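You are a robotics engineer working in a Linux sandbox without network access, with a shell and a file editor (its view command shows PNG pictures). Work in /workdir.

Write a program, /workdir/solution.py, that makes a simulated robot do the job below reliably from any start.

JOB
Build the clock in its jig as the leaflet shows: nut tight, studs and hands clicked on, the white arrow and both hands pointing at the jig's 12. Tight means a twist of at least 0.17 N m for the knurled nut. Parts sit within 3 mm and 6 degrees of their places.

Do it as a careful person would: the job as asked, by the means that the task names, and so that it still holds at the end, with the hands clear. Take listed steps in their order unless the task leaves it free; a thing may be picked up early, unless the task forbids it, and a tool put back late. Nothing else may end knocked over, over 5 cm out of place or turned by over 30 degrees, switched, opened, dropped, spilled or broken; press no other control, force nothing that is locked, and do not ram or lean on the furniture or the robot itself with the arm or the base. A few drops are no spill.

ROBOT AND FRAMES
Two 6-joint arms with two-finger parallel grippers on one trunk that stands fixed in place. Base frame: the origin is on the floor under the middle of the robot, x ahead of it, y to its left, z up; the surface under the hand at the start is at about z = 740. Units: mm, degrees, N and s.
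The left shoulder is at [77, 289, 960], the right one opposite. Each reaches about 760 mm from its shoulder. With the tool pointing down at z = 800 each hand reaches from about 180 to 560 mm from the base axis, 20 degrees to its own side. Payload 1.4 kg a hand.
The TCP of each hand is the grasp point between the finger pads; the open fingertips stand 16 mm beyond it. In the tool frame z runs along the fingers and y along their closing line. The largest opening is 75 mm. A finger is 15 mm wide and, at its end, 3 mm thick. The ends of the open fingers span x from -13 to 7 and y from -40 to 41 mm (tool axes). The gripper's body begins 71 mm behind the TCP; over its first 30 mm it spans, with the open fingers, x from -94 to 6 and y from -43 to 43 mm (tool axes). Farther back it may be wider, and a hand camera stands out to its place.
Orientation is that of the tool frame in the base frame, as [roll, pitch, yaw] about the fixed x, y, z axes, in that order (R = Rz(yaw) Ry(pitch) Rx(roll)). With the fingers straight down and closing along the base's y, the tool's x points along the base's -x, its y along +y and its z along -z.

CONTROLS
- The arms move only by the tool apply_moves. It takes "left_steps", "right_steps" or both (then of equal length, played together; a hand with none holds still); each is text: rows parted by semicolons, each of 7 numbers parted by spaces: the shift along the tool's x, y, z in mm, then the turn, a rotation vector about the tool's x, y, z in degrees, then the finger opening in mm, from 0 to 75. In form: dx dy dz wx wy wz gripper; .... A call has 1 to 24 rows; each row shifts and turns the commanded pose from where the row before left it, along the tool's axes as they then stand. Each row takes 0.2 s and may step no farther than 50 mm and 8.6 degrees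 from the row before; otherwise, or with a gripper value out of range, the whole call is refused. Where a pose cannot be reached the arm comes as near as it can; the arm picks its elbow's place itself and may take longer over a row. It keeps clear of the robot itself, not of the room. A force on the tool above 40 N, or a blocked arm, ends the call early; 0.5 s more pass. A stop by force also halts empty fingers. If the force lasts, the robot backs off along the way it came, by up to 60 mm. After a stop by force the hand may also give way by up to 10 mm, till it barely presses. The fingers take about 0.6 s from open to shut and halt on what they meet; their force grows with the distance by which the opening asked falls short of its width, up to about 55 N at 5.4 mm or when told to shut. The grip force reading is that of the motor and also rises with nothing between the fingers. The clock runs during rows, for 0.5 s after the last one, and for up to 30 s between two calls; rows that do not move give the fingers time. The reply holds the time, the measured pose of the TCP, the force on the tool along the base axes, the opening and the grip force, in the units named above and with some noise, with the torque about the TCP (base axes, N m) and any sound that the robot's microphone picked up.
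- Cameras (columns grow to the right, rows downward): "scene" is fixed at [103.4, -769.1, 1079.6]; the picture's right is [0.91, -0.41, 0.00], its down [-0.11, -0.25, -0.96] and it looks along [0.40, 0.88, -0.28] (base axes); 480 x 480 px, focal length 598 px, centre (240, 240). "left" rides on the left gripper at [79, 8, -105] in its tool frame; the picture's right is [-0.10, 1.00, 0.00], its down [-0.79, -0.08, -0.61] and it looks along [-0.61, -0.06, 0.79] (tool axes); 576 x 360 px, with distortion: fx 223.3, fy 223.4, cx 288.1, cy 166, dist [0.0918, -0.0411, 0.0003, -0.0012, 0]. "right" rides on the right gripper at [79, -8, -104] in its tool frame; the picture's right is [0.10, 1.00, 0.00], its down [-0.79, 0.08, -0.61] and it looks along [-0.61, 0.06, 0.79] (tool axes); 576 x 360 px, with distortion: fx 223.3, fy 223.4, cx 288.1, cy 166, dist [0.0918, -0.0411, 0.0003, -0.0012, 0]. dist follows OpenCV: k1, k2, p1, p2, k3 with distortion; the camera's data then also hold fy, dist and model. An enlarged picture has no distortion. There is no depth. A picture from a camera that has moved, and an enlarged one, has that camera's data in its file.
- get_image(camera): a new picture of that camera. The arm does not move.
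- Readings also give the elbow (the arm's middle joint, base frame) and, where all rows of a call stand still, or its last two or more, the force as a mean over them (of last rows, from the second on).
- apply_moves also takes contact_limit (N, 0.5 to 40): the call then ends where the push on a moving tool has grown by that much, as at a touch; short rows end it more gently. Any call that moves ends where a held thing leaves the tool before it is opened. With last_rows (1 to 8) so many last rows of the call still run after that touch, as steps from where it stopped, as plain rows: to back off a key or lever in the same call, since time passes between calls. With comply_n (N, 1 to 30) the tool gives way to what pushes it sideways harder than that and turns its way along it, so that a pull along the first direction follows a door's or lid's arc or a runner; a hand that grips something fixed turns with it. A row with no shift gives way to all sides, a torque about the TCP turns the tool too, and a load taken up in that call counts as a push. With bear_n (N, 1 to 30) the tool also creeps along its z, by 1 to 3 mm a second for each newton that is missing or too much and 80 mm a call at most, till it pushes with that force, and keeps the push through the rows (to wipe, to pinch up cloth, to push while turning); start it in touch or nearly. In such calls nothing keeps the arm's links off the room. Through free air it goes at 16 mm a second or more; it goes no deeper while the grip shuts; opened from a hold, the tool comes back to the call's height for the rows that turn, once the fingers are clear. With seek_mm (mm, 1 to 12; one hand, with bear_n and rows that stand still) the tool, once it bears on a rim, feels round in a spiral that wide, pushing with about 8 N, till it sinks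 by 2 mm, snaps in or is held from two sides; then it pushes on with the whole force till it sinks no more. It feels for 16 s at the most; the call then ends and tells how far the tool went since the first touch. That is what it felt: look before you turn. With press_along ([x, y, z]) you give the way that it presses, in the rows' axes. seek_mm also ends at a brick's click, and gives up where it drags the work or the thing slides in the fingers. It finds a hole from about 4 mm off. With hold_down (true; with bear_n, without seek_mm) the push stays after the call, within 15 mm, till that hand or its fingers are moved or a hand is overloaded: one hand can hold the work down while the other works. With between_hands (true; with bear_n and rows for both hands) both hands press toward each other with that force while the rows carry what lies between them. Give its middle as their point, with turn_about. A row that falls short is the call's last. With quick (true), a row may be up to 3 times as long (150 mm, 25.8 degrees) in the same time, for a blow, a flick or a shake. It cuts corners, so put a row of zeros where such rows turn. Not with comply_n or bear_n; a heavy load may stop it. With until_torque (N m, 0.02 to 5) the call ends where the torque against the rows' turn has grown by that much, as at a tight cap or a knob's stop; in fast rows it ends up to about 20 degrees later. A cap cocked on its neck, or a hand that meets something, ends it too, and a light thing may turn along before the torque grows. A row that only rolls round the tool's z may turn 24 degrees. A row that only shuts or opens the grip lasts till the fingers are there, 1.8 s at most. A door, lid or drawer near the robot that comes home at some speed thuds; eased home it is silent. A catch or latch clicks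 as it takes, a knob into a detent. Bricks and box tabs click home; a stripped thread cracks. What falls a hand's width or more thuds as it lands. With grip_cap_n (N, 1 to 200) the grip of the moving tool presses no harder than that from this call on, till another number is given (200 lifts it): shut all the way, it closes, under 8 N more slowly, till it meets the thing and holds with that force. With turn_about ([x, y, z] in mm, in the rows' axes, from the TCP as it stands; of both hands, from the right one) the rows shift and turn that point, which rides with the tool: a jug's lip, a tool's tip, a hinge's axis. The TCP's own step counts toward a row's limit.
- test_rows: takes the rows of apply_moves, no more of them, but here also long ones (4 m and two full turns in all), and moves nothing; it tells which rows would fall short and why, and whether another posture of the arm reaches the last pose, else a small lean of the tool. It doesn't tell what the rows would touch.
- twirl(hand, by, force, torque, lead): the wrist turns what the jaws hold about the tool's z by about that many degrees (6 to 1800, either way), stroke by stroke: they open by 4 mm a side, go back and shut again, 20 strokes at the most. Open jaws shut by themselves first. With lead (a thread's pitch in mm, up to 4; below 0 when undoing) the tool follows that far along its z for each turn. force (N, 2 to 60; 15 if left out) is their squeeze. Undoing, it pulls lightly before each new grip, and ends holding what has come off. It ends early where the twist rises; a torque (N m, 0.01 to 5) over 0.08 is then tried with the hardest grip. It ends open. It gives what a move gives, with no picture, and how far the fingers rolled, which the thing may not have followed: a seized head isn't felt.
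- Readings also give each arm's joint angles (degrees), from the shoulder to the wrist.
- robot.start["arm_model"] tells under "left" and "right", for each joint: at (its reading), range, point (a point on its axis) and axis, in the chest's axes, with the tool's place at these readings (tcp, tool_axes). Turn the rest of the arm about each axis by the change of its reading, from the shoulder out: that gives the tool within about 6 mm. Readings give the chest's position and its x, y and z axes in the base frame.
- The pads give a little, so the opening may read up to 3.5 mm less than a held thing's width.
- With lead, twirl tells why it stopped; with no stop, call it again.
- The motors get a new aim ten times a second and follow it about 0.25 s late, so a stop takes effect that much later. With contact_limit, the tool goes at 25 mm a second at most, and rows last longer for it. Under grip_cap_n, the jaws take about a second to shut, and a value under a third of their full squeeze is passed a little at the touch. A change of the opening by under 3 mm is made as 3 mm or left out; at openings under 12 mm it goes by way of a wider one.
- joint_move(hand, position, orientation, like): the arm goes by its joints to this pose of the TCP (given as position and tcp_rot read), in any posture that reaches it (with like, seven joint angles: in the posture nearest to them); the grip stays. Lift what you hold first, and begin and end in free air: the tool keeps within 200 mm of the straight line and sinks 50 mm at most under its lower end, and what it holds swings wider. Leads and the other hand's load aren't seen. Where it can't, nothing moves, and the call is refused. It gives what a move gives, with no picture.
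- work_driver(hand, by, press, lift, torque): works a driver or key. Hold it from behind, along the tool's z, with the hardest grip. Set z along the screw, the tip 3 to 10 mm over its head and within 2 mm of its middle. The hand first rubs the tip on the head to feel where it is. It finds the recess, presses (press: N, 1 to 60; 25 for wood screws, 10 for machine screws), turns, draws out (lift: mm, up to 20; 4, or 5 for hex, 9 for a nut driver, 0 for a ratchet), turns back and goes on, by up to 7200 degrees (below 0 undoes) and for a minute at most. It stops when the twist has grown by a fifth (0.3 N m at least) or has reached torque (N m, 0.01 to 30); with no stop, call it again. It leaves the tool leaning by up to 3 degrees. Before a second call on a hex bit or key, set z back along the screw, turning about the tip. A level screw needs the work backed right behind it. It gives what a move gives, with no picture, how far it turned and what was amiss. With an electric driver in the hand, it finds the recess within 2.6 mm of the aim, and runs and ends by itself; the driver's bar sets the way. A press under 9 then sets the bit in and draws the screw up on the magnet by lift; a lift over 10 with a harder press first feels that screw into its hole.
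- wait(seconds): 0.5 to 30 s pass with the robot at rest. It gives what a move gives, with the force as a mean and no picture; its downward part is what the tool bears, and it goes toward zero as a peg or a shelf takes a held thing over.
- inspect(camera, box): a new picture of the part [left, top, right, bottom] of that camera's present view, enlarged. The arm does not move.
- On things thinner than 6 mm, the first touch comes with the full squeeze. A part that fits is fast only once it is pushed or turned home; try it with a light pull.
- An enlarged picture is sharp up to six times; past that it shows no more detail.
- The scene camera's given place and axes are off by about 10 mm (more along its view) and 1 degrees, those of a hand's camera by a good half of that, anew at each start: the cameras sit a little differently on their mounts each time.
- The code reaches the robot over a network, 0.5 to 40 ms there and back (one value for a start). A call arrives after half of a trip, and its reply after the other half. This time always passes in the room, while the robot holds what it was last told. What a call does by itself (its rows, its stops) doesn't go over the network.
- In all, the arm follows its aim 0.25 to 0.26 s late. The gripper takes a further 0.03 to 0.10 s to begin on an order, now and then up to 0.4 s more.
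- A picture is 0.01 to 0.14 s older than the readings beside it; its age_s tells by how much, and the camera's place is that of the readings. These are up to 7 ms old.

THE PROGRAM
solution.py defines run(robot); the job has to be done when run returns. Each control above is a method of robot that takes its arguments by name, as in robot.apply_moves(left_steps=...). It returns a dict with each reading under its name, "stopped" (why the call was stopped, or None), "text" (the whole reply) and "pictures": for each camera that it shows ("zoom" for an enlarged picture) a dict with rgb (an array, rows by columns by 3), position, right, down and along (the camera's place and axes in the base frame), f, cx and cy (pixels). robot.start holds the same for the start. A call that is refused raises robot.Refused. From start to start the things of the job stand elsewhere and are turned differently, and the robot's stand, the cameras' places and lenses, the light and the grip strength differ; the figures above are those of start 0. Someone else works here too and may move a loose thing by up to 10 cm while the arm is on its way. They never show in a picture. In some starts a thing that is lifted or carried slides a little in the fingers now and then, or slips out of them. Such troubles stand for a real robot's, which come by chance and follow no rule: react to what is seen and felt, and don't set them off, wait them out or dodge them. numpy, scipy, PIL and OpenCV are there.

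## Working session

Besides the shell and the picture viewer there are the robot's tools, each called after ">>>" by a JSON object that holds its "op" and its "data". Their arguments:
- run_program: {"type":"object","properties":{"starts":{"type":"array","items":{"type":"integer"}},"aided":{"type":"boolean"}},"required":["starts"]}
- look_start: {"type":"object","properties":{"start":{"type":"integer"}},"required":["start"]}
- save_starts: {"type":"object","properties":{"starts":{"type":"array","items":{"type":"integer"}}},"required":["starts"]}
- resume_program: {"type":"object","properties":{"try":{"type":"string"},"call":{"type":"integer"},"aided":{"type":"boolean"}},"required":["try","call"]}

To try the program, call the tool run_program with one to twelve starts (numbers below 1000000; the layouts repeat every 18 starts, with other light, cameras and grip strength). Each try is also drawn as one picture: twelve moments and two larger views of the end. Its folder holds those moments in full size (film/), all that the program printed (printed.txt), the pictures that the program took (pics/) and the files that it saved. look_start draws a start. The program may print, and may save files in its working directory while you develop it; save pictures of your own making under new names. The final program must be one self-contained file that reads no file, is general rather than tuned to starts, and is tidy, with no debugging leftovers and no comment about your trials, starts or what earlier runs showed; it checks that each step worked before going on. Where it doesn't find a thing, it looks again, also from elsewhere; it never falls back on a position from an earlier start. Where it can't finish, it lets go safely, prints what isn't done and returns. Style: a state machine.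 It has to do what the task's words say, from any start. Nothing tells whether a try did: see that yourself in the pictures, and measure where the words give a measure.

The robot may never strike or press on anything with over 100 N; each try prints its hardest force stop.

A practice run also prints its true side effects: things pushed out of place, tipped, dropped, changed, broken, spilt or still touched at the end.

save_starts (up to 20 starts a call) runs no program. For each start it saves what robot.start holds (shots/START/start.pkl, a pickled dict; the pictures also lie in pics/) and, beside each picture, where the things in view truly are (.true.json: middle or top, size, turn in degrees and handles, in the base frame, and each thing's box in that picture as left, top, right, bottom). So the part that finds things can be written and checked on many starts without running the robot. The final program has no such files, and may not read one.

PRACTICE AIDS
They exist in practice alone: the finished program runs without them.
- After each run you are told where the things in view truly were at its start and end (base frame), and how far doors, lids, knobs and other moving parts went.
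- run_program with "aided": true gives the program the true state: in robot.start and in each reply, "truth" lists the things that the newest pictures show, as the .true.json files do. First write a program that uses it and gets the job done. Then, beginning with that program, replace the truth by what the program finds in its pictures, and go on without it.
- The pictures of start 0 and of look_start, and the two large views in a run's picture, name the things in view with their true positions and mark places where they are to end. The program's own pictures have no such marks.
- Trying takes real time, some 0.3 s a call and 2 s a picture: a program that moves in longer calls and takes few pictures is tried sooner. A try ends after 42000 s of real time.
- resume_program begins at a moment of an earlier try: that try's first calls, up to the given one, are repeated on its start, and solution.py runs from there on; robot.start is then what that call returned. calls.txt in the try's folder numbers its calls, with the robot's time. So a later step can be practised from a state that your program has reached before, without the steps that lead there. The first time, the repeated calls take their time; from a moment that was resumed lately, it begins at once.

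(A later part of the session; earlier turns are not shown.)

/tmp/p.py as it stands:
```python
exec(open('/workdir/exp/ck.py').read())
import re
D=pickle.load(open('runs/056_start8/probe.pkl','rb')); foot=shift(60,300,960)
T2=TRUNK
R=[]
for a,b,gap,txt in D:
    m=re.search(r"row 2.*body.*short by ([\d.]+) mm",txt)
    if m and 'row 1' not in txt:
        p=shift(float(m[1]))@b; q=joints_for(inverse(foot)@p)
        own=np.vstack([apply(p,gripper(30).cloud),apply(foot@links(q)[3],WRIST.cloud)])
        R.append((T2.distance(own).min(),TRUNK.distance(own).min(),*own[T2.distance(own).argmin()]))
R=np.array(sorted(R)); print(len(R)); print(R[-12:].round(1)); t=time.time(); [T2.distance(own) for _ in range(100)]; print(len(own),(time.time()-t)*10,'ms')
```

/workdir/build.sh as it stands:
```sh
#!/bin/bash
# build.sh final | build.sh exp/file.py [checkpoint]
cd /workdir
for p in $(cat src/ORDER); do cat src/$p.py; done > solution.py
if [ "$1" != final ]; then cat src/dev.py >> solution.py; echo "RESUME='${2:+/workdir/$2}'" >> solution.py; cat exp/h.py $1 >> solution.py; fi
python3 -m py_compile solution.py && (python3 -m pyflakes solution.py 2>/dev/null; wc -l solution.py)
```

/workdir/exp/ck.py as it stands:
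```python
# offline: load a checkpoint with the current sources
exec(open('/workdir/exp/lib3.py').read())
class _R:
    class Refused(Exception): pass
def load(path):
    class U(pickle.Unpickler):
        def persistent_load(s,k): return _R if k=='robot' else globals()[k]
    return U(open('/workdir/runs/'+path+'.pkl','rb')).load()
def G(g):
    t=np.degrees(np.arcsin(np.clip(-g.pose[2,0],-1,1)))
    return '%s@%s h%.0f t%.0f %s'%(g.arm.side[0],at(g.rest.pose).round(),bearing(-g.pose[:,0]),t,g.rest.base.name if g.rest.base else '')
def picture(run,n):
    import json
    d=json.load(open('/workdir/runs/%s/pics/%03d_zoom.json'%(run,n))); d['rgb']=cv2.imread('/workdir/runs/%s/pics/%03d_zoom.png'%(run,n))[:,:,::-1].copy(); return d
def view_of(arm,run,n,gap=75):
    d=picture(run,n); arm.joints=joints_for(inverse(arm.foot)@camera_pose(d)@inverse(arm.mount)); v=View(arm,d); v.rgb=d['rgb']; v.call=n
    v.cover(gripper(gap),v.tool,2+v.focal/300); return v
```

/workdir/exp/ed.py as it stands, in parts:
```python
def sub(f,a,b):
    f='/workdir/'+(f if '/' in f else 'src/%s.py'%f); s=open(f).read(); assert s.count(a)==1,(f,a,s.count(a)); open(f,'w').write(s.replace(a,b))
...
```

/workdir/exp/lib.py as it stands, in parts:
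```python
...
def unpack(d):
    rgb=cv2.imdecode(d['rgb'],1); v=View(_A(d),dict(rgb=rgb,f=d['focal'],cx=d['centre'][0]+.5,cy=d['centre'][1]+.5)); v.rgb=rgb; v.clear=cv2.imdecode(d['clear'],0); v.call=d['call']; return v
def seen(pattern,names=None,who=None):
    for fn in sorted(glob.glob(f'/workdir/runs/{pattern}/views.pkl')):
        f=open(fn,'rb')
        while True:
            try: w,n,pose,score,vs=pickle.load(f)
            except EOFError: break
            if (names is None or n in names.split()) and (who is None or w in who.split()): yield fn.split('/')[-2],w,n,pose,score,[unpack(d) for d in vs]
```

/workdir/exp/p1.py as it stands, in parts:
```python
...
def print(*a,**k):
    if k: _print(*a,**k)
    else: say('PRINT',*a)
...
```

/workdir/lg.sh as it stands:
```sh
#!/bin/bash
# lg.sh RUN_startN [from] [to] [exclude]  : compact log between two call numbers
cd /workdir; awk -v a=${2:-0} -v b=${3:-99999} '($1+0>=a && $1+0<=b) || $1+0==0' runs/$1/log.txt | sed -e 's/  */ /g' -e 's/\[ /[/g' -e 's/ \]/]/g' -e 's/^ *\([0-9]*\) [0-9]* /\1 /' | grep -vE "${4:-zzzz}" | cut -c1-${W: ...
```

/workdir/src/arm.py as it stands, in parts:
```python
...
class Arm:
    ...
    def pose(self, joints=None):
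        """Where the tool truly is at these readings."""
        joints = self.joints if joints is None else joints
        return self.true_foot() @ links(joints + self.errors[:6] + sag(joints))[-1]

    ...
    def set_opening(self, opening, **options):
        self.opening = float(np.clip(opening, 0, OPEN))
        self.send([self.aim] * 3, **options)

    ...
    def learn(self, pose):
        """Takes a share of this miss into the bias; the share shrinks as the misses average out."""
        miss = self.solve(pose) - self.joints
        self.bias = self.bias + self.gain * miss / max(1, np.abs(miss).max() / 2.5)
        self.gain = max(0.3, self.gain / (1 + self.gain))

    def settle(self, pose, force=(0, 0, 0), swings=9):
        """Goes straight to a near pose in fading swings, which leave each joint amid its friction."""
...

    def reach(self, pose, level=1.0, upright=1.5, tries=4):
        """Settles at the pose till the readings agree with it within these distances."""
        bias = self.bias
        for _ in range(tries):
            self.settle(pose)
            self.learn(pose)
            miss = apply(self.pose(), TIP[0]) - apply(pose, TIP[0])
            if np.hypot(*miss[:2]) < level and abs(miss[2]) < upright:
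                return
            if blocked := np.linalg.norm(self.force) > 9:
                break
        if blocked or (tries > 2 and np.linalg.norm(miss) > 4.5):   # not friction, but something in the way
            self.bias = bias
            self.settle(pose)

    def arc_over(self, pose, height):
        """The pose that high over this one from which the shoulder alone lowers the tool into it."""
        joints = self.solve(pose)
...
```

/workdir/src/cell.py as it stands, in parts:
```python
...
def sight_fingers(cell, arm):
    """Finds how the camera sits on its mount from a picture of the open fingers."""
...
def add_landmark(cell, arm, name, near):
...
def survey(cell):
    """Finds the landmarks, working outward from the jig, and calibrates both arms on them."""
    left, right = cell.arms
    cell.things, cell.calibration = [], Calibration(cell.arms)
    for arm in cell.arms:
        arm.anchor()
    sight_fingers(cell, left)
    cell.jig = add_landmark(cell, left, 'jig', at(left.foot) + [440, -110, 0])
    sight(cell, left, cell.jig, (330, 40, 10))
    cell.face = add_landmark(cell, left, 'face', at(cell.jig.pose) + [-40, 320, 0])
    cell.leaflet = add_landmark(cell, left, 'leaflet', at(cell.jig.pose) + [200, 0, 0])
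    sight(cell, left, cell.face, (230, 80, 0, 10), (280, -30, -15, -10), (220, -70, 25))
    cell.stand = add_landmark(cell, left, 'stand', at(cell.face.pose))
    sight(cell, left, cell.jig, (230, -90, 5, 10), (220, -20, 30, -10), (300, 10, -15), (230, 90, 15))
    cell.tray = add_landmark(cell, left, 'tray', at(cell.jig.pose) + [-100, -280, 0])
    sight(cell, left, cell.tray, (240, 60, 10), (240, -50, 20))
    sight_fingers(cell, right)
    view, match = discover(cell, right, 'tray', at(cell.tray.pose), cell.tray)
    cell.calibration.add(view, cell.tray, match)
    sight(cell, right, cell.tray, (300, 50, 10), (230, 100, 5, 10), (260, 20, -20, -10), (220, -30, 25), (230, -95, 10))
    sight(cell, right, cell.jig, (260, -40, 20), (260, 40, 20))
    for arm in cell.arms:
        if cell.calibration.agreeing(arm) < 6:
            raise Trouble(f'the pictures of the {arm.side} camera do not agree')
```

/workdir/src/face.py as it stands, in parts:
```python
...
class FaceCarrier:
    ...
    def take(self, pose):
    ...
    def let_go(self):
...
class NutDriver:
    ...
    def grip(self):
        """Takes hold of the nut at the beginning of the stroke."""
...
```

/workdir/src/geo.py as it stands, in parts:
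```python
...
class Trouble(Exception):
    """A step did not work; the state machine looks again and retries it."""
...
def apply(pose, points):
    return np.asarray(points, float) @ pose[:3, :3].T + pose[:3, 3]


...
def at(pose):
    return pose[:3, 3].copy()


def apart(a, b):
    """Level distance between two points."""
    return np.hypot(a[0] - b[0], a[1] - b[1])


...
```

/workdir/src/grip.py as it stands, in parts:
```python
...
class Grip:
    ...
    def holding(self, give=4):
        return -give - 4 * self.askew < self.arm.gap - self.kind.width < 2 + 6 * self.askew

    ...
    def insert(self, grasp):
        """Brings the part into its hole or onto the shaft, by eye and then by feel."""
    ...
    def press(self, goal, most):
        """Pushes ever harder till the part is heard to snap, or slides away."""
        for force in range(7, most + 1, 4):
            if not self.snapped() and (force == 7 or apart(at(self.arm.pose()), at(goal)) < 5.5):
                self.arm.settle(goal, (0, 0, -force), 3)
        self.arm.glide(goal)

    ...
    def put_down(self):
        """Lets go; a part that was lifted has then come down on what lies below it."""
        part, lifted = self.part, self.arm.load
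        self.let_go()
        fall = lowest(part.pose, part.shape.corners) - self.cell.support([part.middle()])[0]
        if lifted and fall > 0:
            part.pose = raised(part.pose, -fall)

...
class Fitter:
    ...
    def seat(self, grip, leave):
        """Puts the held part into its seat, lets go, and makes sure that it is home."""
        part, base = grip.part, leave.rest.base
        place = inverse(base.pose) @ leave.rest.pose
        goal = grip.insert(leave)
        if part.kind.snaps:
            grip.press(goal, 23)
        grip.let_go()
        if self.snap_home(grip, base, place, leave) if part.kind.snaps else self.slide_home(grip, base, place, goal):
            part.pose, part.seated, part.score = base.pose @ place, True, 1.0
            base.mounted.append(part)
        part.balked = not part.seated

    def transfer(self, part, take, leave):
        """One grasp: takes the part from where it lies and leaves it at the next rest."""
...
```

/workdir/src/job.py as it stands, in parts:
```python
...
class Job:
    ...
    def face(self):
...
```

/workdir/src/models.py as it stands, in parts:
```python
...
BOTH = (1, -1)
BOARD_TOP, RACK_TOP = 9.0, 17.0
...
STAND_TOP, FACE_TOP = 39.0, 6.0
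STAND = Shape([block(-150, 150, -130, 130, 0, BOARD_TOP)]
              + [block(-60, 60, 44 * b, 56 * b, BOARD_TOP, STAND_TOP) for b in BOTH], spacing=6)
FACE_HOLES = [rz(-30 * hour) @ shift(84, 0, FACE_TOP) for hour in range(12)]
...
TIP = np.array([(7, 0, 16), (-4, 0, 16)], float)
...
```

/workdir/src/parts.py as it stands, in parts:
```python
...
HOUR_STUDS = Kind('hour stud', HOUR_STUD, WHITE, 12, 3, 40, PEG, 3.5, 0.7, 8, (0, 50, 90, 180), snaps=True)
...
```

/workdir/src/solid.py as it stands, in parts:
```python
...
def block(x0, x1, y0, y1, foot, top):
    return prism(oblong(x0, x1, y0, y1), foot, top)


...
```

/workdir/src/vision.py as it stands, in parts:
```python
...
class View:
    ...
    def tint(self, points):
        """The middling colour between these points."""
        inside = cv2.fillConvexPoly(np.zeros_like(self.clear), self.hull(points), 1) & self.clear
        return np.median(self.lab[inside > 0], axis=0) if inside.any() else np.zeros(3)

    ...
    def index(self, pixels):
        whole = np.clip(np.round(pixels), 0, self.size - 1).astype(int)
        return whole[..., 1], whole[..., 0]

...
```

```bash
cd /workdir && cat > exp/r2.py <<'E'
import glob,re,numpy as np,collections
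R=[];n=0
for f in sorted(glob.glob('/workdir/runs/06[8]_start*/log.txt')+glob.glob('/workdir/runs/07[023]_start*/log.txt')):
    L=[re.sub(r' +',' ',l.strip()) for l in open(f)]
    for i,l in enumerate(L):
        if ' reach ' in l and 'F [' in l:
            n+=1
            m=np.array(l.split('[')[1].split(']')[0].split(),float)
            if np.linalg.norm(m)>7.5:
                leg=next((L[k] for k in range(i,0,-1) if ' LEG ' in L[k] or 'checkpoint' in L[k]),'')
                calls=int(l.split()[0])-int(L[i-1].split()[0])
                R.append((round(float(np.linalg.norm(m)),1),f.split('/')[-2],l.split()[0],l[l.index('['):],' '.join(leg.split()[3:6]),'|',' '.join(L[i-1].split()[2:4]),'>',' '.join(L[i+1].split()[2:4])))
print(n,len(R))
for x in sorted(R,reverse=True)[:26]: print(*x)
E
python3 exp/r2.py | cut -c1-170; sed -n 1,258p src/face.py
```

```text
6921 55
26.9 072_start85 1365 [21.3 2.6 16.3] F [ 6.3 -0.9 21.5] gap 27.1 hour stud l90 | see look > see look
23.4 073_start92 1521 [-0.6 4.7 22.9] F [-1.9 0.7 8.2] gap 26.6 hour stud l90 | see look > see look
12.4 068_start56 335 [ -2.8 -1. -12. ] F [ 1.1 0.1 -3. ] gap 5.7 checkpoint STATE FACE | opening 0 > see watch
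11.4 073_start92 365 [ -3.2 -0.5 -10.9] F [ 0.6 -0.2 -1.2] gap 5.8 checkpoint STATE FACE | opening 0 > see watch
11.2 073_start95 601 [ -2.3 0.4 -11. ] F [ 0.4 0.5 -0.7] gap 5.8 checkpoint STATE FACE | opening 0 > see watch
11.1 070_start77 300 [ -4.7 0.9 -10. ] F [-0.4 0.9 -0.5] gap 6.5 movement l2 l@[422. | opening 0 > see look
10.7 068_start64 441 [ -2.6 -0.1 -10.4] F [-0.1 0.1 -2.3] gap 5.7 checkpoint STATE FACE | opening 0 > see watch
10.4 070_start77 422 [ -2.4 0.2 -10.1] F [ 0. 0.1 -2.1] gap 5.8 checkpoint STATE FACE | opening 0 > see watch
10.3 072_start82 439 [-2.7 0.3 -9.9] F [-0.7 -0.2 -1.3] gap 5.8 checkpoint STATE FACE | opening 0 > see watch
10.3 070_start77 510 [ 5.7 -0.9 8.5] F [-4.3 -0.2 -1.4] gap 22.0 washer l0 l@[409. | opening 0 > see look
10.2 070_start73 337 [-2.7 -0.4 -9.8] F [ 0.1 0.1 -2.6] gap 5.8 checkpoint STATE FACE | opening 0 > see watch
10.0 072_start89 498 [-2.9 -1.5 -9.4] F [-0.4 0.1 -2.3] gap 5.9 checkpoint STATE FACE | opening 0 > see watch
9.8 070_start77 1000 [-4.1 0.2 -8.9] F [ 3.3 0.5 -1.4] gap 14.5 quarter stud l90 | opening 0 > see look
9.8 068_start57 367 [-2.5 0.9 -9.4] F [-0.5 0.6 -1.9] gap 5.8 checkpoint STATE FACE | opening 0 > see watch
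9.7 070_start74 376 [-1.9 -0.5 -9.5] F [ 0.1 -0.4 -1.1] gap 5.8 checkpoint STATE FACE | opening 0 > see watch
9.5 073_start94 252 [-2.7 -3.6 -8.4] F [-0.4 -1.7 -1.3] gap 6.5 movement l2 r@[ | opening 0 > see look
9.4 073_start101 395 [-2.6 0.4 -9. ] F [-0.2 -1.2 -2.6] gap 5.8 checkpoint STATE FACE | opening 0 > see watch
9.2 073_start95 2323 [-4.1 -0.8 -8.2] F [ 3. 0.3 -0.4] gap 28.4 minute hand l0 | opening 29 > see look
9.1 072_start80 400 [ 0.5 1.4 -9. ] F [ 0.6 0.6 -2.2] gap 5.8 checkpoint STATE FACE | opening 0 > see watch
9.0 073_start101 1681 [-2. -3. -8.3] F [ 0.5 1.5 -1.5] gap 13.9 minute hand l0 | opening 0 > see look
8.9 072_start88 1253 [-1.3 3.9 -7.9] F [ 2.6 -5.3 -0.9] gap 26.5 hour stud l0 | opening 26 > see look
8.9 068_start65 409 [-2.3 0.7 -8.6] F [ 0.2 0.9 -0.9] gap 5.8 checkpoint STATE FACE | opening 0 > see watch
8.8 072_start78 699 [-1.7 -0.1 -8.6] F [-0.7 0.4 -1.1] gap 5.7 checkpoint STATE FACE | opening 0 > see watch
8.7 073_start92 1518 [0.4 1.7 8.5] F [-1.2 0.7 3.9] gap 26.6 hour stud l90 | opening 26 > see look
8.6 072_start89 1638 [-2.7 1.3 -8.1] F [ 3.7 -1.5 -0.7] gap 10.3 hour stud l0 | opening 0 > see look
8.6 072_start86 883 [4.6 2.3 6.9] F [-5. -1.2 -1. ] gap 10.4 hour stud l0 | see refit > LOWER 5.4


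# ---------------------------------------------------------------- the face

def rim_grasp(side, skew):
    """The tool's pose against the face when it holds the rim that far askew, with the camera to this side."""
    return shift(-84, 0, FACE_TOP / 2) @ rz(skew) @ ry(90) @ rz(90 * side)


def view_face(cell, arm):
    """Looks at the face from above till its arrow shows; returns its pose as seen."""
    face, shape = cell.face, cell.face.figure()
    for turn, tilt in ((0, -10), (45, 0), (-45, 0), (80, 10), (-80, 10)):
        cell.face_toward(arm, at(face.pose), 340, turn, tilt)
        view = cell.look(arm, FACE, face.pose, 50, face)
        match = locate(view, shape, [face.pose @ rz(wrap(yaw, 30)) for yaw in range(0, 30, 3)], 110, [10, 10, 5, 3, 3, 3])
        view = cell.look(arm, FACE, match.pose, -25, face)
        pose, contrast = view.facing(fit(view, shape, match.pose, [5, 5, 5, 3, 3, 3]).pose, ARROW, 30, 0.75)
        match = best_of([fit(view, shape, match.pose if face.studs() else pose, [5, 5, 5, 3, 3, 3])])
        if match.score > 0.5 and (contrast > 12 or face.studs()):
            face.move(level(match.pose, face.pose[2, 3]))
            return match.pose
    raise Trouble('the arrow of the face is not to be seen')


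class FaceCarrier:
    """Carries the face by its rim in the left hand, while the right camera guides it onto the shaft."""

    def __init__(self, cell, movement):
        self.cell, self.arm, self.movement = cell, cell.left, movement
        self.held = self.way_in = self.way_out = None

    def best_hold(self, centre, grasp, back, pitches, gap, lift):
        """The best heading and pitch at which the hand can hold the face there, come, go and lift."""
        cell, arm, found = self.cell, self.arm, []
        for heading, (rank, pitch) in itertools.product(range(-140, 141, 4), enumerate(pitches)):
            frame = shift(*centre) @ rz(heading)
            on_stand = centre[2] < TABLE + STAND_TOP + 10
            pose = frame @ (shift(-84) @ ry(pitch) @ shift(84) if on_stand else ry(pitch)) @ grasp
            poses = np.array([pose, pose @ back, raised(pose, lift), raised(pose @ back, 70)])
            space = room(arm.solve_roughly(poses)).min()
            if space > 2 and (on_stand or heading < 25):
                found.append((min(space, 16) - 1.5 * rank - abs(heading + 40) / 40, poses))
        for merit, poses in sorted(found, key=lambda entry: -entry[0]):
            if all(cell.free(arm, pose, gap, 3, [cell.face]) for pose in poses):
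                return merit, poses[0]
        return -np.inf, SAME

    def plan(self):
        """Chooses the grasp, a straight one if there is any; returns its poses at the stand and at the jig."""
        face, shaft = self.cell.face.pose, apply(self.movement.pose, THREAD_TOP * UP)
        for skews in ((0,), (-15, 15), (-30, 30), (-45, 45)):
            ways = []
            for side, skew in itertools.product(BOTH, skews):
                grasp, outward = rim_grasp(side, skew), -rz(-np.clip(3 * skew, -45, 45))[:3, 0]
                way_in = shift(z=-42 - abs(skew) / 5)
                way_out = inverse(grasp) @ shift(*outward * (48 + abs(skew) / 3)) @ grasp
                first, take = self.best_hold(at(face), grasp, way_in, (14, 11, 17, 8, 20, 23, 26, 30), 26, 130)
                second, leave = self.best_hold(shaft, grasp, way_out, (6, 8, 4, 10, 12), 14, 80)
                held = inverse(grasp) @ rz(skew + yaw_of(face) - bearing(take[:, 2]))
                ways.append((first + second, held, way_in, way_out, take, leave))
            merit, self.held, self.way_in, self.way_out, take, leave = max(ways, key=lambda way: way[0])
            if merit > -np.inf:
                return take, leave
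        raise Trouble('no grasp brings the face to the jig')

    def watch(self):
        """Sees with the right camera where the face truly hangs."""
        if not 4 < self.arm.gap < 8:
            raise Lost('the face is not between the fingers')
        guess = self.arm.pose() @ self.held
        view = self.cell.right.look(at(guess), 190)
        view.cover(gripper(6), self.arm.pose(), 4)
        match = locate(view, FACE, [guess @ rz(yaw) for yaw in (0, -4, 4, -8, 8, -12, 12)], 30, [5, 5, 5, 3, 3, 3])
        match = fit(view, FACE, match.pose, [5, 5, 5, 3, 3, 3], (14, 10, 7, 5, 3, 2, 2))
        if match.score < 0.42:
            raise Trouble('the right camera does not make out the face')
        self.held = inverse(self.arm.pose()) @ match.pose

    def take(self, pose):
        cell, arm = self.cell, self.arm
        arm.opening = 26
        cell.take_to(arm, raised(pose @ self.way_in, 25))
        arm.reach(pose @ self.way_in, tries=1)
        before = cell.face.pose
        pose = cell.refit(arm, cell.face, 14) @ inverse(before) @ pose
        arm.reach(pose @ self.way_in, 3, 2, 2)
        arm.glide(pose, 6)
        arm.settle(pose, swings=5)
        arm.set_opening(0, grip_cap_n=200)
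        if not 4 < arm.gap < 8:
            raise Lost('the fingers missed the face')
        arm.load = cell.face

    def carry(self, pose):
        arm = self.arm
        arm.glide(raised(arm.pose(), TABLE + 170 - arm.pose()[2, 3]), 8)
        goal = arm.solve(pose)
        arm.travel(list(np.linspace(arm.aim, goal, 3 + int(np.abs(goal - arm.aim).max() / 3))))

    def thread(self, pose, shaft):
        """Lowers the face over the shaft till it sits on the thread."""
        arm = self.arm

        def over(height):
            return shift(*apply(shaft, height * UP) - at(pose @ self.held)) @ pose

        def offset():
            self.watch()
            return apply(inverse(shaft), at(arm.pose() @ self.held))

        arm.reach(raised(pose, 45), tries=1)
        self.watch()
        for _ in range(4):
            for _ in range(4):
                arm.reach(over(PIN_TOP + 8), 1, 3, 2)
                if np.hypot(*offset()[:2]) < 1.4:
                    break
            arm.settle(over(THREAD_TOP + 2))
            if offset()[2] < PIPE_TOP + 3:
                arm.settle(over(THREAD_TOP - 6), (0, 0, -1))
                if offset()[2] > THREAD_TOP - 2:
                    arm.stir(over(THREAD_TOP - 4), 1, 2)
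                return
        raise Trouble('the face does not go onto the shaft')

    def let_go(self):
        arm = self.arm
        arm.relax()
        if arm.load:
            self.cell.face.pose, arm.load = level(arm.pose() @ self.held, TABLE + STAND_TOP), None
        arm.set_opening(14)
        arm.glide(arm.pose() @ self.way_out, 4)
        arm.glide(raised(arm.pose(), 80))

    def transfer(self):
        cell, right, movement = self.cell, self.cell.right, self.movement
        take, leave = self.plan()
        cell.face_toward(right, apply(movement.pose, 40 * UP), 400, 30, 20)
        shaft = cell.refit(right, movement)
        try:
            self.take(take)
            self.carry(raised(leave, 80))
            self.thread(leave, shaft)
        except Trouble:
            if self.arm.load and self.arm.gap > 4:
                self.carry(raised(take, 130))
                self.arm.glide(raised(take, 15), 6)
            raise
        finally:
            self.let_go()


def nudge_face(cell, turn):
    """Turns the face on its shaft by drawing the side of the shut fingers along its rim."""
    arm, centre, ways = cell.left, shift(*at(cell.face.pose)), []
    angles = np.linspace(-turn / 2, turn / 2, 4 + int(abs(turn) / 3))
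    for middle, heading, tilt in itertools.product(range(0, 360, 10), (90, -90), (0, 15, 30)):
        finger = pinch((104.5, 0, -4), heading, tilt)
        space = room(arm.solve_roughly(np.array([centre @ rz(middle + a) @ finger for a in angles[[0, -1]]]))).min()
        ways.append((min(space, 25) - tilt / 2 - apart(at(centre @ rz(middle) @ finger), at(arm.foot)) / 50, middle, finger))
    for _, middle, finger in sorted(ways, key=lambda way: -way[0]):
        frames = [centre @ rz(middle + angle) for angle in angles]
        if all(cell.free(arm, frame @ shift(5) @ finger, 0, 8, [cell.face]) for frame in frames[::2] + frames[-1:]):
            break
    else:
        raise Trouble('the fingers do not get at the rim of the face')
    pushes = [-2.6 * frame[:3, 0] for frame in frames]
    arm.set_opening(0, grip_cap_n=20)
    cell.go(arm, frames[0] @ shift(10, 0, 30) @ finger)
    arm.reach(frames[0] @ shift(6) @ finger, 2, 2, 2)
    arm.settle(frames[0] @ finger, pushes[0], 4)
    path = [arm.solve(frame @ finger) + arm.bias for frame in frames]
    swing = arm.swing(path[0]) / 2
    arm.send([joints + arm.lean(joints, push) + swing * (-1) ** i for i, (joints, push) in enumerate(zip(path, pushes))])
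    arm.settle(frames[-1] @ finger, pushes[-1], 4)
    arm.settle(frames[-1] @ shift(10) @ finger, swings=2)
    arm.glide(frames[-1] @ shift(10, 0, 60) @ finger)


# ---------------------------------------------------------------- the nut

SNUG, TIGHT = 0.25, 0.33    # N m; twice what is asked, as the reading holds some friction
NUT_SEAT = shift(z=FACE_TOP + 2)


class NutDriver:
    """Screws the nut down with the fingers, stroke by stroke."""

    def __init__(self, cell, nut):
        self.cell, self.nut = cell, nut
        nut.pose = cell.face.pose @ NUT_SEAT
        self.arm, self.poses = self.best_stroke(at(nut.pose) + 4 * UP)

    def best_stroke(self, point):
        """The arm and the poses of the longest easy stroke, clockwise round the nut."""
        ways = []
        for arm, tilt in itertools.product(self.cell.arms, range(0, 46, 5)):
            headings = bearing(point - at(arm.foot)) + np.arange(120, -121, -7.5)
            poses = np.array([pinch(point, heading, tilt) for heading in headings])
            easy = room(arm.solve_roughly(poses)) > 5
            easy[easy] = [self.cell.free(arm, pose, NUTS.opening, 2, [self.nut]) for pose in poses[easy]]
            for good, run in itertools.groupby(range(len(poses)), key=lambda i: easy[i]):
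                run = list(run)
                spare = max(0, len(run) - 25) // 2
                ways += [(min(len(run), 25) - abs(tilt - 10) / 5, arm, poses[run[spare:spare + 25]])] * int(good)
        if not ways:
            raise Trouble('no hand gets at the nut')
        return max(ways, key=lambda way: way[0])[1:]

    def grip(self):
        """Takes hold of the nut at the beginning of the stroke."""
        arm = self.arm
        now = np.abs(self.poses - arm.pose())[:, :3, :3].sum(axis=(1, 2)).argmin()
        arm.send([arm.solve(pose) + arm.bias for pose in self.poses[now::-1]])
        arm.reach(self.poses[0], 2, 2.5)
        arm.set_opening(0, grip_cap_n=25)
        if abs(arm.gap - NUTS.width) > 3:
            raise Trouble('the fingers missed the nut')

    def turn(self, poses, **options):
        """Turns the nut through these poses; tells whether it went all the way."""
        arm = self.arm
        path = [arm.solve(pose) + arm.bias for pose in poses]
        try:
            arm.send([joints + arm.lean(joints, (0, 0, -2)) for joints in path], grip_cap_n=200, **options)
        except Trouble:
            return False
        return True

    def stroke(self):
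        """Turns the nut on; where it resists, feels in small steps whether it is tight."""
        arm, twist = self.arm, 0
        self.grip()
        if not self.turn(self.poses[1:], until_torque=SNUG):
            arm.set_opening(NUTS.opening)
            self.grip()
            for pose in self.poses[1:7]:
                if twist > TIGHT or not self.turn([pose]):
                    break
                twist = arm.torque[2]
            arm.relax()
        arm.set_opening(NUTS.opening)
        return twist > TIGHT

    def screw(self):
        """Goes on till the nut is tight, which it tells, or till the loose face has crept off the 12."""
        cell, arm, middle = self.cell, self.arm, self.poses[len(self.poses) // 2]
        arm.opening = NUTS.opening
        cell.go(arm, raised(middle, HOVER))
        arm.reach(middle, tries=1)
        for _ in range(round(2700 / 7.5 / len(self.poses))):
            tight = self.stroke()
            if tight or not -2 < yaw_of(inverse(cell.jig.pose) @ cell.refit(arm, cell.face, 8, (0, -3, 3))) < 3:
                break
        arm.relax()
        arm.glide(raised(arm.pose(), HOVER), 7)
        return tight
```

```bash
cd /workdir && cat > /tmp/e1.py <<'E'
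exec(open('/workdir/exp/ed.py').read())
sub('arm','''    def reach(self, pose, level=1.0, upright=1.5, tries=4):
        """Settles at the pose till the readings agree with it within these distances."""
        bias = self.bias
        for _ in range(tries):
            self.settle(pose)
            self.learn(pose)
            miss = apply(self.pose(), TIP[0]) - apply(pose, TIP[0])
''','''    def miss(self, pose):
        return apply(self.pose(), TIP[0]) - apply(pose, TIP[0])

    def reach(self, pose, level=1.0, upright=1.5, tries=4):
        """Settles at the pose till the readings agree with it within these distances."""
        bias = self.bias
        for _ in range(tries):
            self.settle(pose)
            self.learn(pose)
            miss = self.miss(pose)
''')
sub('arm','''            self.bias = bias
            self.settle(pose)
''','''            self.bias = bias
            self.settle(pose)
            if np.linalg.norm(self.miss(pose)) > 8:
                raise Trouble(f'something is in the way of the {self.side} hand')
''')
sub('models',"[block(-60, 60, 44 * b, 56 * b, BOARD_TOP, STAND_TOP) for b in BOTH]","[block(-63, 63, 41 * b, 59 * b, BOARD_TOP, STAND_TOP) for b in BOTH]")
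sub('cell',"""    cell.stand = add_landmark(cell, left, 'stand', at(cell.face.pose))
""","")
sub('cell',"""    sight_fingers(cell, right)
""","""    cell.stand = add_landmark(cell, left, 'stand', at(cell.face.pose))
    sight_fingers(cell, right)
""")
sub('grip','''        goal = grip.insert(leave)
        if part.kind.snaps:
            grip.press(goal, 23)
        grip.let_go()
''','''        try:
            goal = grip.insert(leave)
        except Trouble:
            if grip.holding() or not part.kind.slides or apart(at(grip.arm.pose()), at(leave.pose)) > 25:
                raise
            goal = leave.pose       # a ring that slips out here may have dropped onto the shaft
        if part.kind.snaps:
            grip.press(goal, 23)
        grip.put_down()
''')
sub('grip','''                grip.insert(leave)
            else:
''','''                grip.insert(leave)
                take.arm.set_opening(0, grip_cap_n=3)   # from a hard squeeze the stud might spring out of the hole
            else:
''')
E
cat exp/ed.py; python3 /tmp/e1.py && ./build.sh exp/p1.py; grep -E "PRINT" runs/073_start95/log.txt runs/073_start101/log.txt | cut -c1-190
```

```text
def sub(f,a,b):
    f='/workdir/'+(f if '/' in f else 'src/%s.py'%f); s=open(f).read(); assert s.count(a)==1,(f,a,s.count(a)); open(f,'w').write(s.replace(a,b))
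def between(f,a,z,b):
    f='/workdir/'+(f if '/' in f else 'src/%s.py'%f); s=open(f).read(); assert s.count(a)==1,(f,a,s.count(a)); i=s.index(a); j=s.index(z,i+len(a)) if z else len(s); open(f,'w').write(s[:i]+b+s[j:])
2530 solution.py
runs/073_start95/log.txt: 254   257 PRINT Trying again: the jig is not where it was.
runs/073_start95/log.txt: 261   270 PRINT MOVEMENT: the jig is not where it was.
runs/073_start95/log.txt:1795  2876 PRINT Trying again: the hour stud does not find its place on the tray.
runs/073_start95/log.txt:2021  3216 PRINT Trying again: the hour stud does not find its place on the tray.
runs/073_start95/log.txt:2077  3300 PRINT HOUR_STUDS: no grasp brings the hour stud to its place.
runs/073_start95/log.txt:2421  3792 PRINT The clock is built.
runs/073_start101/log.txt: 961  1511 PRINT Trying again: the hour stud has moved.
runs/073_start101/log.txt:1052  1668 PRINT Trying again: the hour stud does not find its place on the tray.
runs/073_start101/log.txt:1152  1841 PRINT Trying again: the hour stud does not find its place on the face.
runs/073_start101/log.txt:1223  1956 PRINT Trying again: the hour stud does not find its place on the face.
runs/073_start101/log.txt:1521  2519 PRINT Trying again: the right arm was stopped: stopped in row 9 (right hand): the held thing left the tool; the commanded pose is now the measured one.
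runs/073_start101/log.txt:1749  2849 PRINT The clock is built.
```

```bash
cd /workdir && ./lg.sh 073_start95 1736 2080 "reach|opening|refit|see look|checkp|plan " | cut -c1-140 | head -70
```

```text
1736 recognise hour stud False 0.70/0.62/1.00 [668.5 233.1 793.6] y146 l90.0
1739 recognise hour stud True 0.60/0.49/1.00 [669.1 232.7 794.4] y-32 l90.0
1739 LEG hour stud l90 l@[669. 233. 794.] h-32 t45 > l@[409. -18. 757.] h-130 t-35 tray
1747 LOWER 3.7 l [654.7 240.3 804.1] F [-0.5 0.2 1.2] gap 25.6
1758 LOWER 4.1 l [-0.6 0.3 2.7] F [1.7 -2.4 2.1] gap 10.4
1760 SEEN [-1.4 0.4 3.2] 
1761 TOUCH [0.1 0.1 -1.9]
1766 LOWER 4.5 l [-0.2 0.6 3.] F [-0.2 -0.2 1.8] gap 10.4
1768 SEEN [-0.3 0.6 4.] 
1769 stir l [-0.3 0.3 -0.2] F [1.1 -1.4 1.4] gap 10.4
1771 SEEN [-0.2 0.5 4.1] 
1771 FELT hour stud False
1778 LOWER 4.2 l [0.2 0.6 2.7] F [-0.5 1.6 2.2] gap 10.4
1780 SEEN [-0. 0.3 4.] 
1781 stir l [-1.1 -1. -0.5] F [-3. 6.7 1.] gap 10.4
1783 SEEN [-0.6 -0.8 4.2] 
1783 FELT hour stud False
1789 LOWER 4.3 l [-0.1 1.2 2.8] F [-2.6 4.5 2.4] gap 10.4
1791 SEEN [-0.5 0.3 4.4] 
1792 stir l [0.1 1. 0.1] F [0.4 -1.2 0.4] gap 10.4
1794 SEEN [-0.6 0.3 4.4] 
1794 FELT hour stud False
1795 PRINT Trying again: the hour stud does not find its place on the tray.
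1801 LOWER 0.2 l [-0.4 -0.2 -1.8] F [-0.3 0.3 -0.3] gap 10.4
1807 recognise hour stud False 0.71/0.69/1.00 [668.7 231.4 793.6] y48 l90.0
1810 recognise hour stud False 0.64/0.59/1.00 [669.6 233. 793.6] y31 l90.0
1821 recognise hour stud True 0.73/0.67/1.00 [669.3 231.2 793.8] y145 l90.0
1825 recognise hour stud False 0.67/0.59/1.00 [672.6 231.4 793.8] y161 l90.0
1828 recognise hour stud False 0.59/0.44/1.00 [671.3 230. 794.6] y-34 l90.0
1840 recognise hour stud True 0.69/0.62/1.00 [672.8 231.3 793.8] y163 l90.0
1846 recognise hour stud False 0.66/0.56/1.00 [670.8 231.3 793.4] y-28 l90.0
1849 recognise hour stud False 0.65/0.57/1.00 [670.7 231.4 793.7] y-31 l90.0
1861 recognise hour stud True 0.65/0.57/1.00 [669.8 231.4 794.] y-34 l90.0
1866 recognise hour stud False 0.73/0.66/1.00 [668.7 233.7 793.8] y151 l90.0
1869 recognise hour stud False 0.63/0.57/1.00 [670.1 231.6 793.3] y-31 l90.0
1886 recognise hour stud True 0.66/0.59/1.00 [669. 232.5 793.9] y152 l90.0
1890 recognise hour stud False 0.67/0.58/1.00 [671.8 231.6 794.] y153 l90.0
1893 recognise hour stud False 0.62/0.53/1.00 [671.4 231.3 793.9] y-34 l90.0
1905 recognise hour stud True 0.69/0.61/1.00 [673.6 231.2 793.7] y-168 l90.0
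1911 recognise hour stud False 0.64/0.60/1.00 [669.8 231.6 793.7] y-37 l90.0
1914 recognise hour stud False 0.63/0.53/1.00 [671.1 232.1 793.6] y-31 l90.0
1926 recognise hour stud True 0.61/0.53/1.00 [670.4 231.4 793.9] y-34 l90.0
1933 recognise hour stud False 0.71/0.64/1.00 [668.7 233.7 793.9] y150 l90.0
1936 recognise hour stud False 0.63/0.55/1.00 [668.8 231.7 793.8] y-32 l90.0
1954 recognise hour stud True 0.65/0.57/1.00 [669.6 231.6 793.8] y151 l90.0
1961 recognise hour stud False 0.68/0.58/1.00 [672.6 231.6 793.8] y156 l90.0
1964 recognise hour stud True 0.61/0.48/1.00 [673.3 231.8 794.] y-34 l90.0
1964 LEG hour stud l90 l@[673. 232. 794.] h-32 t40 > l@[409. -17. 757.] h49 t-40 tray
1972 LOWER 4.0 l [659.2 239. 803.9] F [-4.2 -0.3 1.2] gap 25.6
1984 LOWER 3.6 l [-0.8 0.6 2.] F [-2. 1.5 2.9] gap 10.4
1986 SEEN [-1.2 0.1 3.6] 
1987 TOUCH [-0.1 -0.2 -1.5]
1993 LOWER 5.0 l [-1.7 -0.8 3.5] F [-0.2 0.6 2.4] gap 10.8
1995 SEEN [-1.3 -0.7 4.8] 
1996 stir l [-0.6 1. -0.2] F [-2. 0.6 2.3] gap 10.4
1998 SEEN [-0.5 0.9 5.1] 
1998 FELT hour stud False
2004 LOWER 4.5 l [-0.9 0.2 3.] F [-4.4 1.7 2.6] gap 10.8
2006 SEEN [0. -0. 5.] 
2007 stir l [0.2 -0.4 -0.1] F [-0.5 0.6 3.8] gap 10.4
2009 SEEN [0.3 0. 5.2] 
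2009 FELT hour stud False
2015 LOWER 4.9 l [-0.5 0.3 3.4] F [-4.4 1.1 3.3] gap 10.4
2017 SEEN [-0. 0.4 4.7] 
2018 stir l [-1.6 1.4 0.3] F [-2.8 0.8 1.8] gap 10.4
2020 SEEN [-1. 1.6 5.2] 
2020 FELT hour stud False
2021 PRINT Trying again: the hour stud does not find its place on the tray.
2028 LOWER -0.4 l [-1.4 -1.1 -2.4] F [-2.8 -0.4 2.] gap 10.4
2034 recognise hour stud False 0.71/0.66/1.00 [673.7 231.1 793.3] y148 l90.0
```

```bash
cd /workdir && ./lg.sh 073_start101 950 1260 "reach|opening|refit|see look|checkp|plan " | cut -c1-140 | head -80
```

```text
954 recognise hour stud True 0.67/0.59/1.00 [254.8 -23.2 745.6] y140 l90.0
954 LEG hour stud l90 l@[255. -23. 746.] h-128 t25 > l@[365. -150. 755.] h-0 t25 
961 PRINT Trying again: the hour stud has moved.
967 recognise hour stud True 0.77/0.71/1.00 [259.1 -23.1 746.] y27 l90.0
970 recognise hour stud True 0.71/0.61/1.00 [259.6 -22.4 746.] y-157 l90.0
970 LEG hour stud l90 l@[260. -22. 746.] h-166 t15 > l@[380. -75. 755.] h-40 t15 
979 LOWER 3.2 l [265.6 -20.4 757.6] F [-2.2 1.1 4.] gap 25.3
988 LOWER 0.7 l [-0.6 -1.2 -1.3] F [-2.2 1.8 4.] gap 10.9
994 recognise hour stud True 0.67/0.59/1.00 [382.7 -82.1 755.] y-42 l90.0
994 LEG hour stud l90 l@[383. -82. 755.] h-42 t45 > l@[263. -85. 757.] h22 t-35 tray
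1002 LOWER 4.0 l [373.8 -70.9 765.8] F [-0.8 1. 0.8] gap 25.7
1013 LOWER 6.1 l [-2.2 0.1 4.6] F [1.1 -0.3 2.] gap 10.9
1015 SEEN [-1.2 0.4 6.1] 
1016 TOUCH [0. 0.1 1.]
1022 LOWER 5.3 l [-1.5 -0. 3.9] F [1.3 -0.2 1.5] gap 10.9
1024 SEEN [-1.7 -0.3 5.3] 
1025 stir l [-0.3 0.8 0.2] F [1.5 -1.4 0.8] gap 10.9
1027 SEEN [0. 0.6 5.9] 
1027 FELT hour stud False
1034 LOWER 4.6 l [-1.5 0.5 3.1] F [-0.8 0.9 2.5] gap 10.9
1036 SEEN [-1.1 0.6 4.9] 
1037 stir l [-1.3 1.1 0.4] F [0.3 -0.2 1.2] gap 10.9
1039 SEEN [-2. 0.7 5.5] 
1039 FELT hour stud False
1046 LOWER 4.4 l [-2.3 0.7 3.] F [-0.1 0.7 1.4] gap 10.9
1048 SEEN [-2. 0.8 4.6] 
1049 stir l [-1.3 1.1 -0.2] F [-1.9 1.2 4.3] gap 10.9
1051 SEEN [-1.3 0.7 5.4] 
1051 FELT hour stud False
1052 PRINT Trying again: the hour stud does not find its place on the tray.
1059 LOWER 1.0 l [0.2 -1.4 -1.] F [-0.3 0.2 1.4] gap 10.9
1068 recognise hour stud True 0.70/0.61/1.00 [380. -82.1 755.8] y-44 l90.0
1068 LEG hour stud l90 r@[380. -82. 756.] h-41 t10 > r@[455. -75. 755.] h-30 t10 
1076 LOWER 3.7 r [373.6 -76.5 767.3] F [-2.8 -1.9 3.9] gap 26.5
1084 LOWER 1.5 r [-0.2 -0.6 -0.5] F [-1.5 -0.9 2.1] gap 10.9
1094 recognise hour stud True 0.63/0.57/1.00 [459.5 -81.4 754.9] y-151 l89.9
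1094 LEG hour stud l90 l@[460. -81. 755.] h-29 t50 > l@[353. 217. 788.] h61 t-40 face
1102 LOWER 3.6 l [443.3 -72.3 764.9] F [-0.7 0.4 1.8] gap 25.7
1113 LOWER 2.9 l [-1.5 -1.3 1.4] F [-0.2 0.7 2.2] gap 10.9
1115 SEEN [-0.3 1.6 2.9] 
1116 TOUCH [-0.1 -0.4 -2.2]
1122 LOWER 5.1 l [-2.1 -2. 3.9] F [0. 0. 2.6] gap 10.9
1124 SEEN [-0.7 2.7 5.3] 
1125 stir l [0.1 -0.6 0.7] F [1.7 1.3 1.7] gap 10.9
1127 SEEN [-0.5 0.6 5.4] 
1127 FELT hour stud False
1134 LOWER 5.0 l [-2.1 -1. 3.7] F [-2.5 0.4 1.3] gap 10.9
1136 SEEN [0.4 1.6 5.2] 
1137 stir l [-0.5 -0.5 0.6] F [-0.4 -1.3 1.9] gap 10.9
1139 SEEN [-0. 0.2 5.4] 
1139 FELT hour stud False
1146 LOWER 4.6 l [-2.9 -0.9 3.3] F [-0.3 1.3 3.] gap 10.9
1148 SEEN [0.7 2.5 5.1] 
1149 stir l [0.1 -0.6 0.6] F [2.6 1.4 1.7] gap 10.9
1151 SEEN [0.1 -0.6 5.3] 
1151 FELT hour stud False
1152 PRINT Trying again: the hour stud does not find its place on the face.
1159 LOWER 0.8 l [-0. -1.3 -1.2] F [-0.5 1.1 2.1] gap 10.9
1165 recognise hour stud True 0.65/0.58/1.00 [457.8 -81.2 754.4] y-33 l90.0
1165 LEG hour stud l90 l@[458. -81. 754.] h-28 t50 > l@[323. 186. 788.] h61 t-40 face
1173 LOWER 3.2 l [445.1 -71.6 765.] F [-1.8 1.4 1.7] gap 26.4
1184 LOWER 5.1 l [-2.9 -2.3 4.] F [0.7 -0.8 2.9] gap 10.9
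1186 SEEN [1.2 3. 5.2] 
1187 TOUCH [0. 0. 0.1]
1193 LOWER 3.1 l [-1.5 -1.4 1.7] F [-0.5 0.9 3.5] gap 10.7
1195 SEEN [0.4 0.6 3.4] 
1196 stir l [-0.1 -0. -0.5] F [2. -0.4 0.7] gap 10.5
1198 SEEN [0.4 0.4 4.] 
1198 FELT hour stud False
1205 LOWER 4.4 l [-2.2 -1.5 3.3] F [0.9 1.7 2.5] gap 10.9
1207 SEEN [1.1 0.8 4.7] 
1208 stir l [0.4 1. -0.8] F [1.6 0.5 1.4] gap 10.7
1210 SEEN [0.3 0.1 3.7] 
1210 FELT hour stud False
1217 LOWER 3.0 l [-1.9 -1.3 1.8] F [-0.7 -0.3 3.] gap 10.7
1219 SEEN [0.5 0.5 3.5] 
1220 stir l [0.1 1. -1.1] F [0.6 0.4 2.4] gap 10.7
1222 SEEN [0.5 0.1 3.6] 
1222 FELT hour stud False
1223 PRINT Trying again: the hour stud does not find its place on the face.
```

```bash
cd /workdir && python3 - <<'E'
import glob,cv2,numpy as np
def o(r,c): 
    im=cv2.imread(sorted(glob.glob('/workdir/runs/%s/o/%04d*'%(r,c)))[-1]); t=im[335:,:288].copy(); im=im[40:320,130:446].copy(); im[-25:,:288]=t; return cv2.resize(im,None,fx=1.2,fy=1.2)
ims=[o('073_start95',c) for c in (1736,1739,1746,1754,1767)]+[o('073_start101',c) for c in (994,1001,1023,1094,1123,1165,1172,1185,1209,1221)]
cv2.imwrite('view/a.png',np.vstack([np.hstack(ims[i:i+5]) for i in range(0,15,5)]))
E
cat > exp/q1.py <<'E'
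exec(open('/workdir/exp/ck.py').read())
V=seen('073_start95')
for n in (1736,1739,1807,1810,1821,1825,1866):
    v=unpack(V[n][4]); print(n,v.tint(apply(V[n][2],HOUR_STUDS.body)))
E
python3 exp/q1.py
```

```text
1736 [46.94  3.58 -1.89]
1739 [52.2   4.42 -1.52]
1807 [45.95  4.29 -2.84]
1810 [46.92  3.56  0.18]
1821 [50.19  4.67 -3.79]
1825 [45.49  3.3  -1.81]
1866 [47.36  4.01 -2.44]Traceback (most recent call last):
  File "<stdin>", line 4, in <module>
  File "<stdin>", line 3, in o
ValueError: could not broadcast input array from shape (23,288,3) into shape (25,288,3)
```

View /workdir/view/a.png

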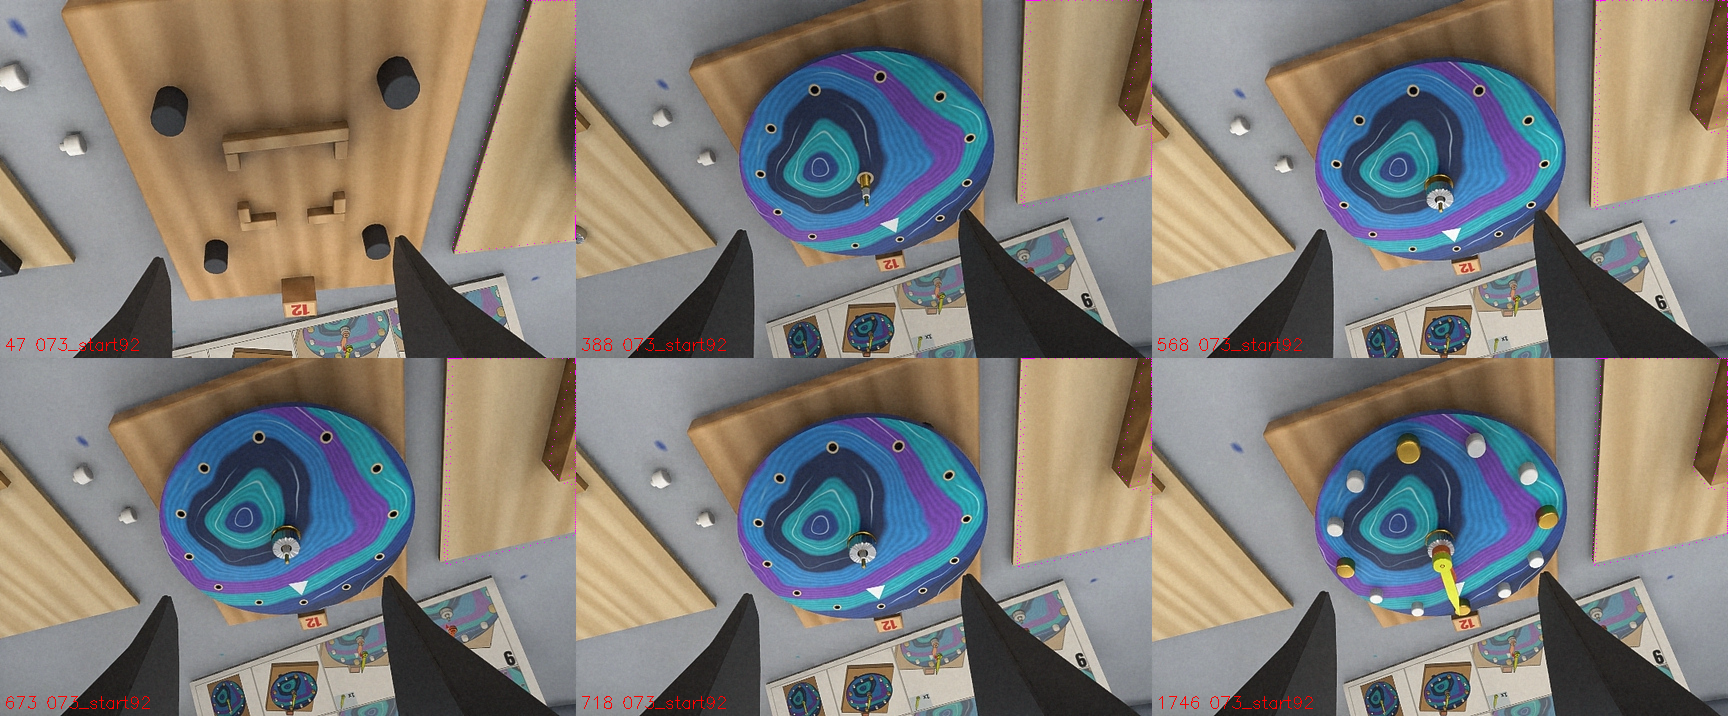

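```bash
cd /workdir && cat > exp/oc.py <<'E'
import sys,glob,cv2,numpy as np
# oc.py COLS RUN call call ... RUN call ...  : cropped overlays
n=int(sys.argv[1]); ims=[]
for a in sys.argv[2:]:
    if 'start' in a: r=a; continue
    im=cv2.resize(cv2.imread(sorted(glob.glob('/workdir/runs/%s/o/%04d*'%(r,int(a))))[-1]),(576,360)); t=im[335:,:288].copy(); im=im[40:320,130:446].copy(); im[-25:,:288]=t; ims.append(im)
ims+=[ims[0]*0]*(-len(ims)%n); cv2.imwrite('/workdir/view/a.png',np.vstack([np.hstack(ims[i:i+n]) for i in range(0,len(ims),n)]))
E
python3 exp/oc.py 5 073_start95 1736 1739 1746 1754 1767 073_start101 994 1001 1023 1094 1123 1165 1172 1185 1209 1221
```

```text
(no output)
```

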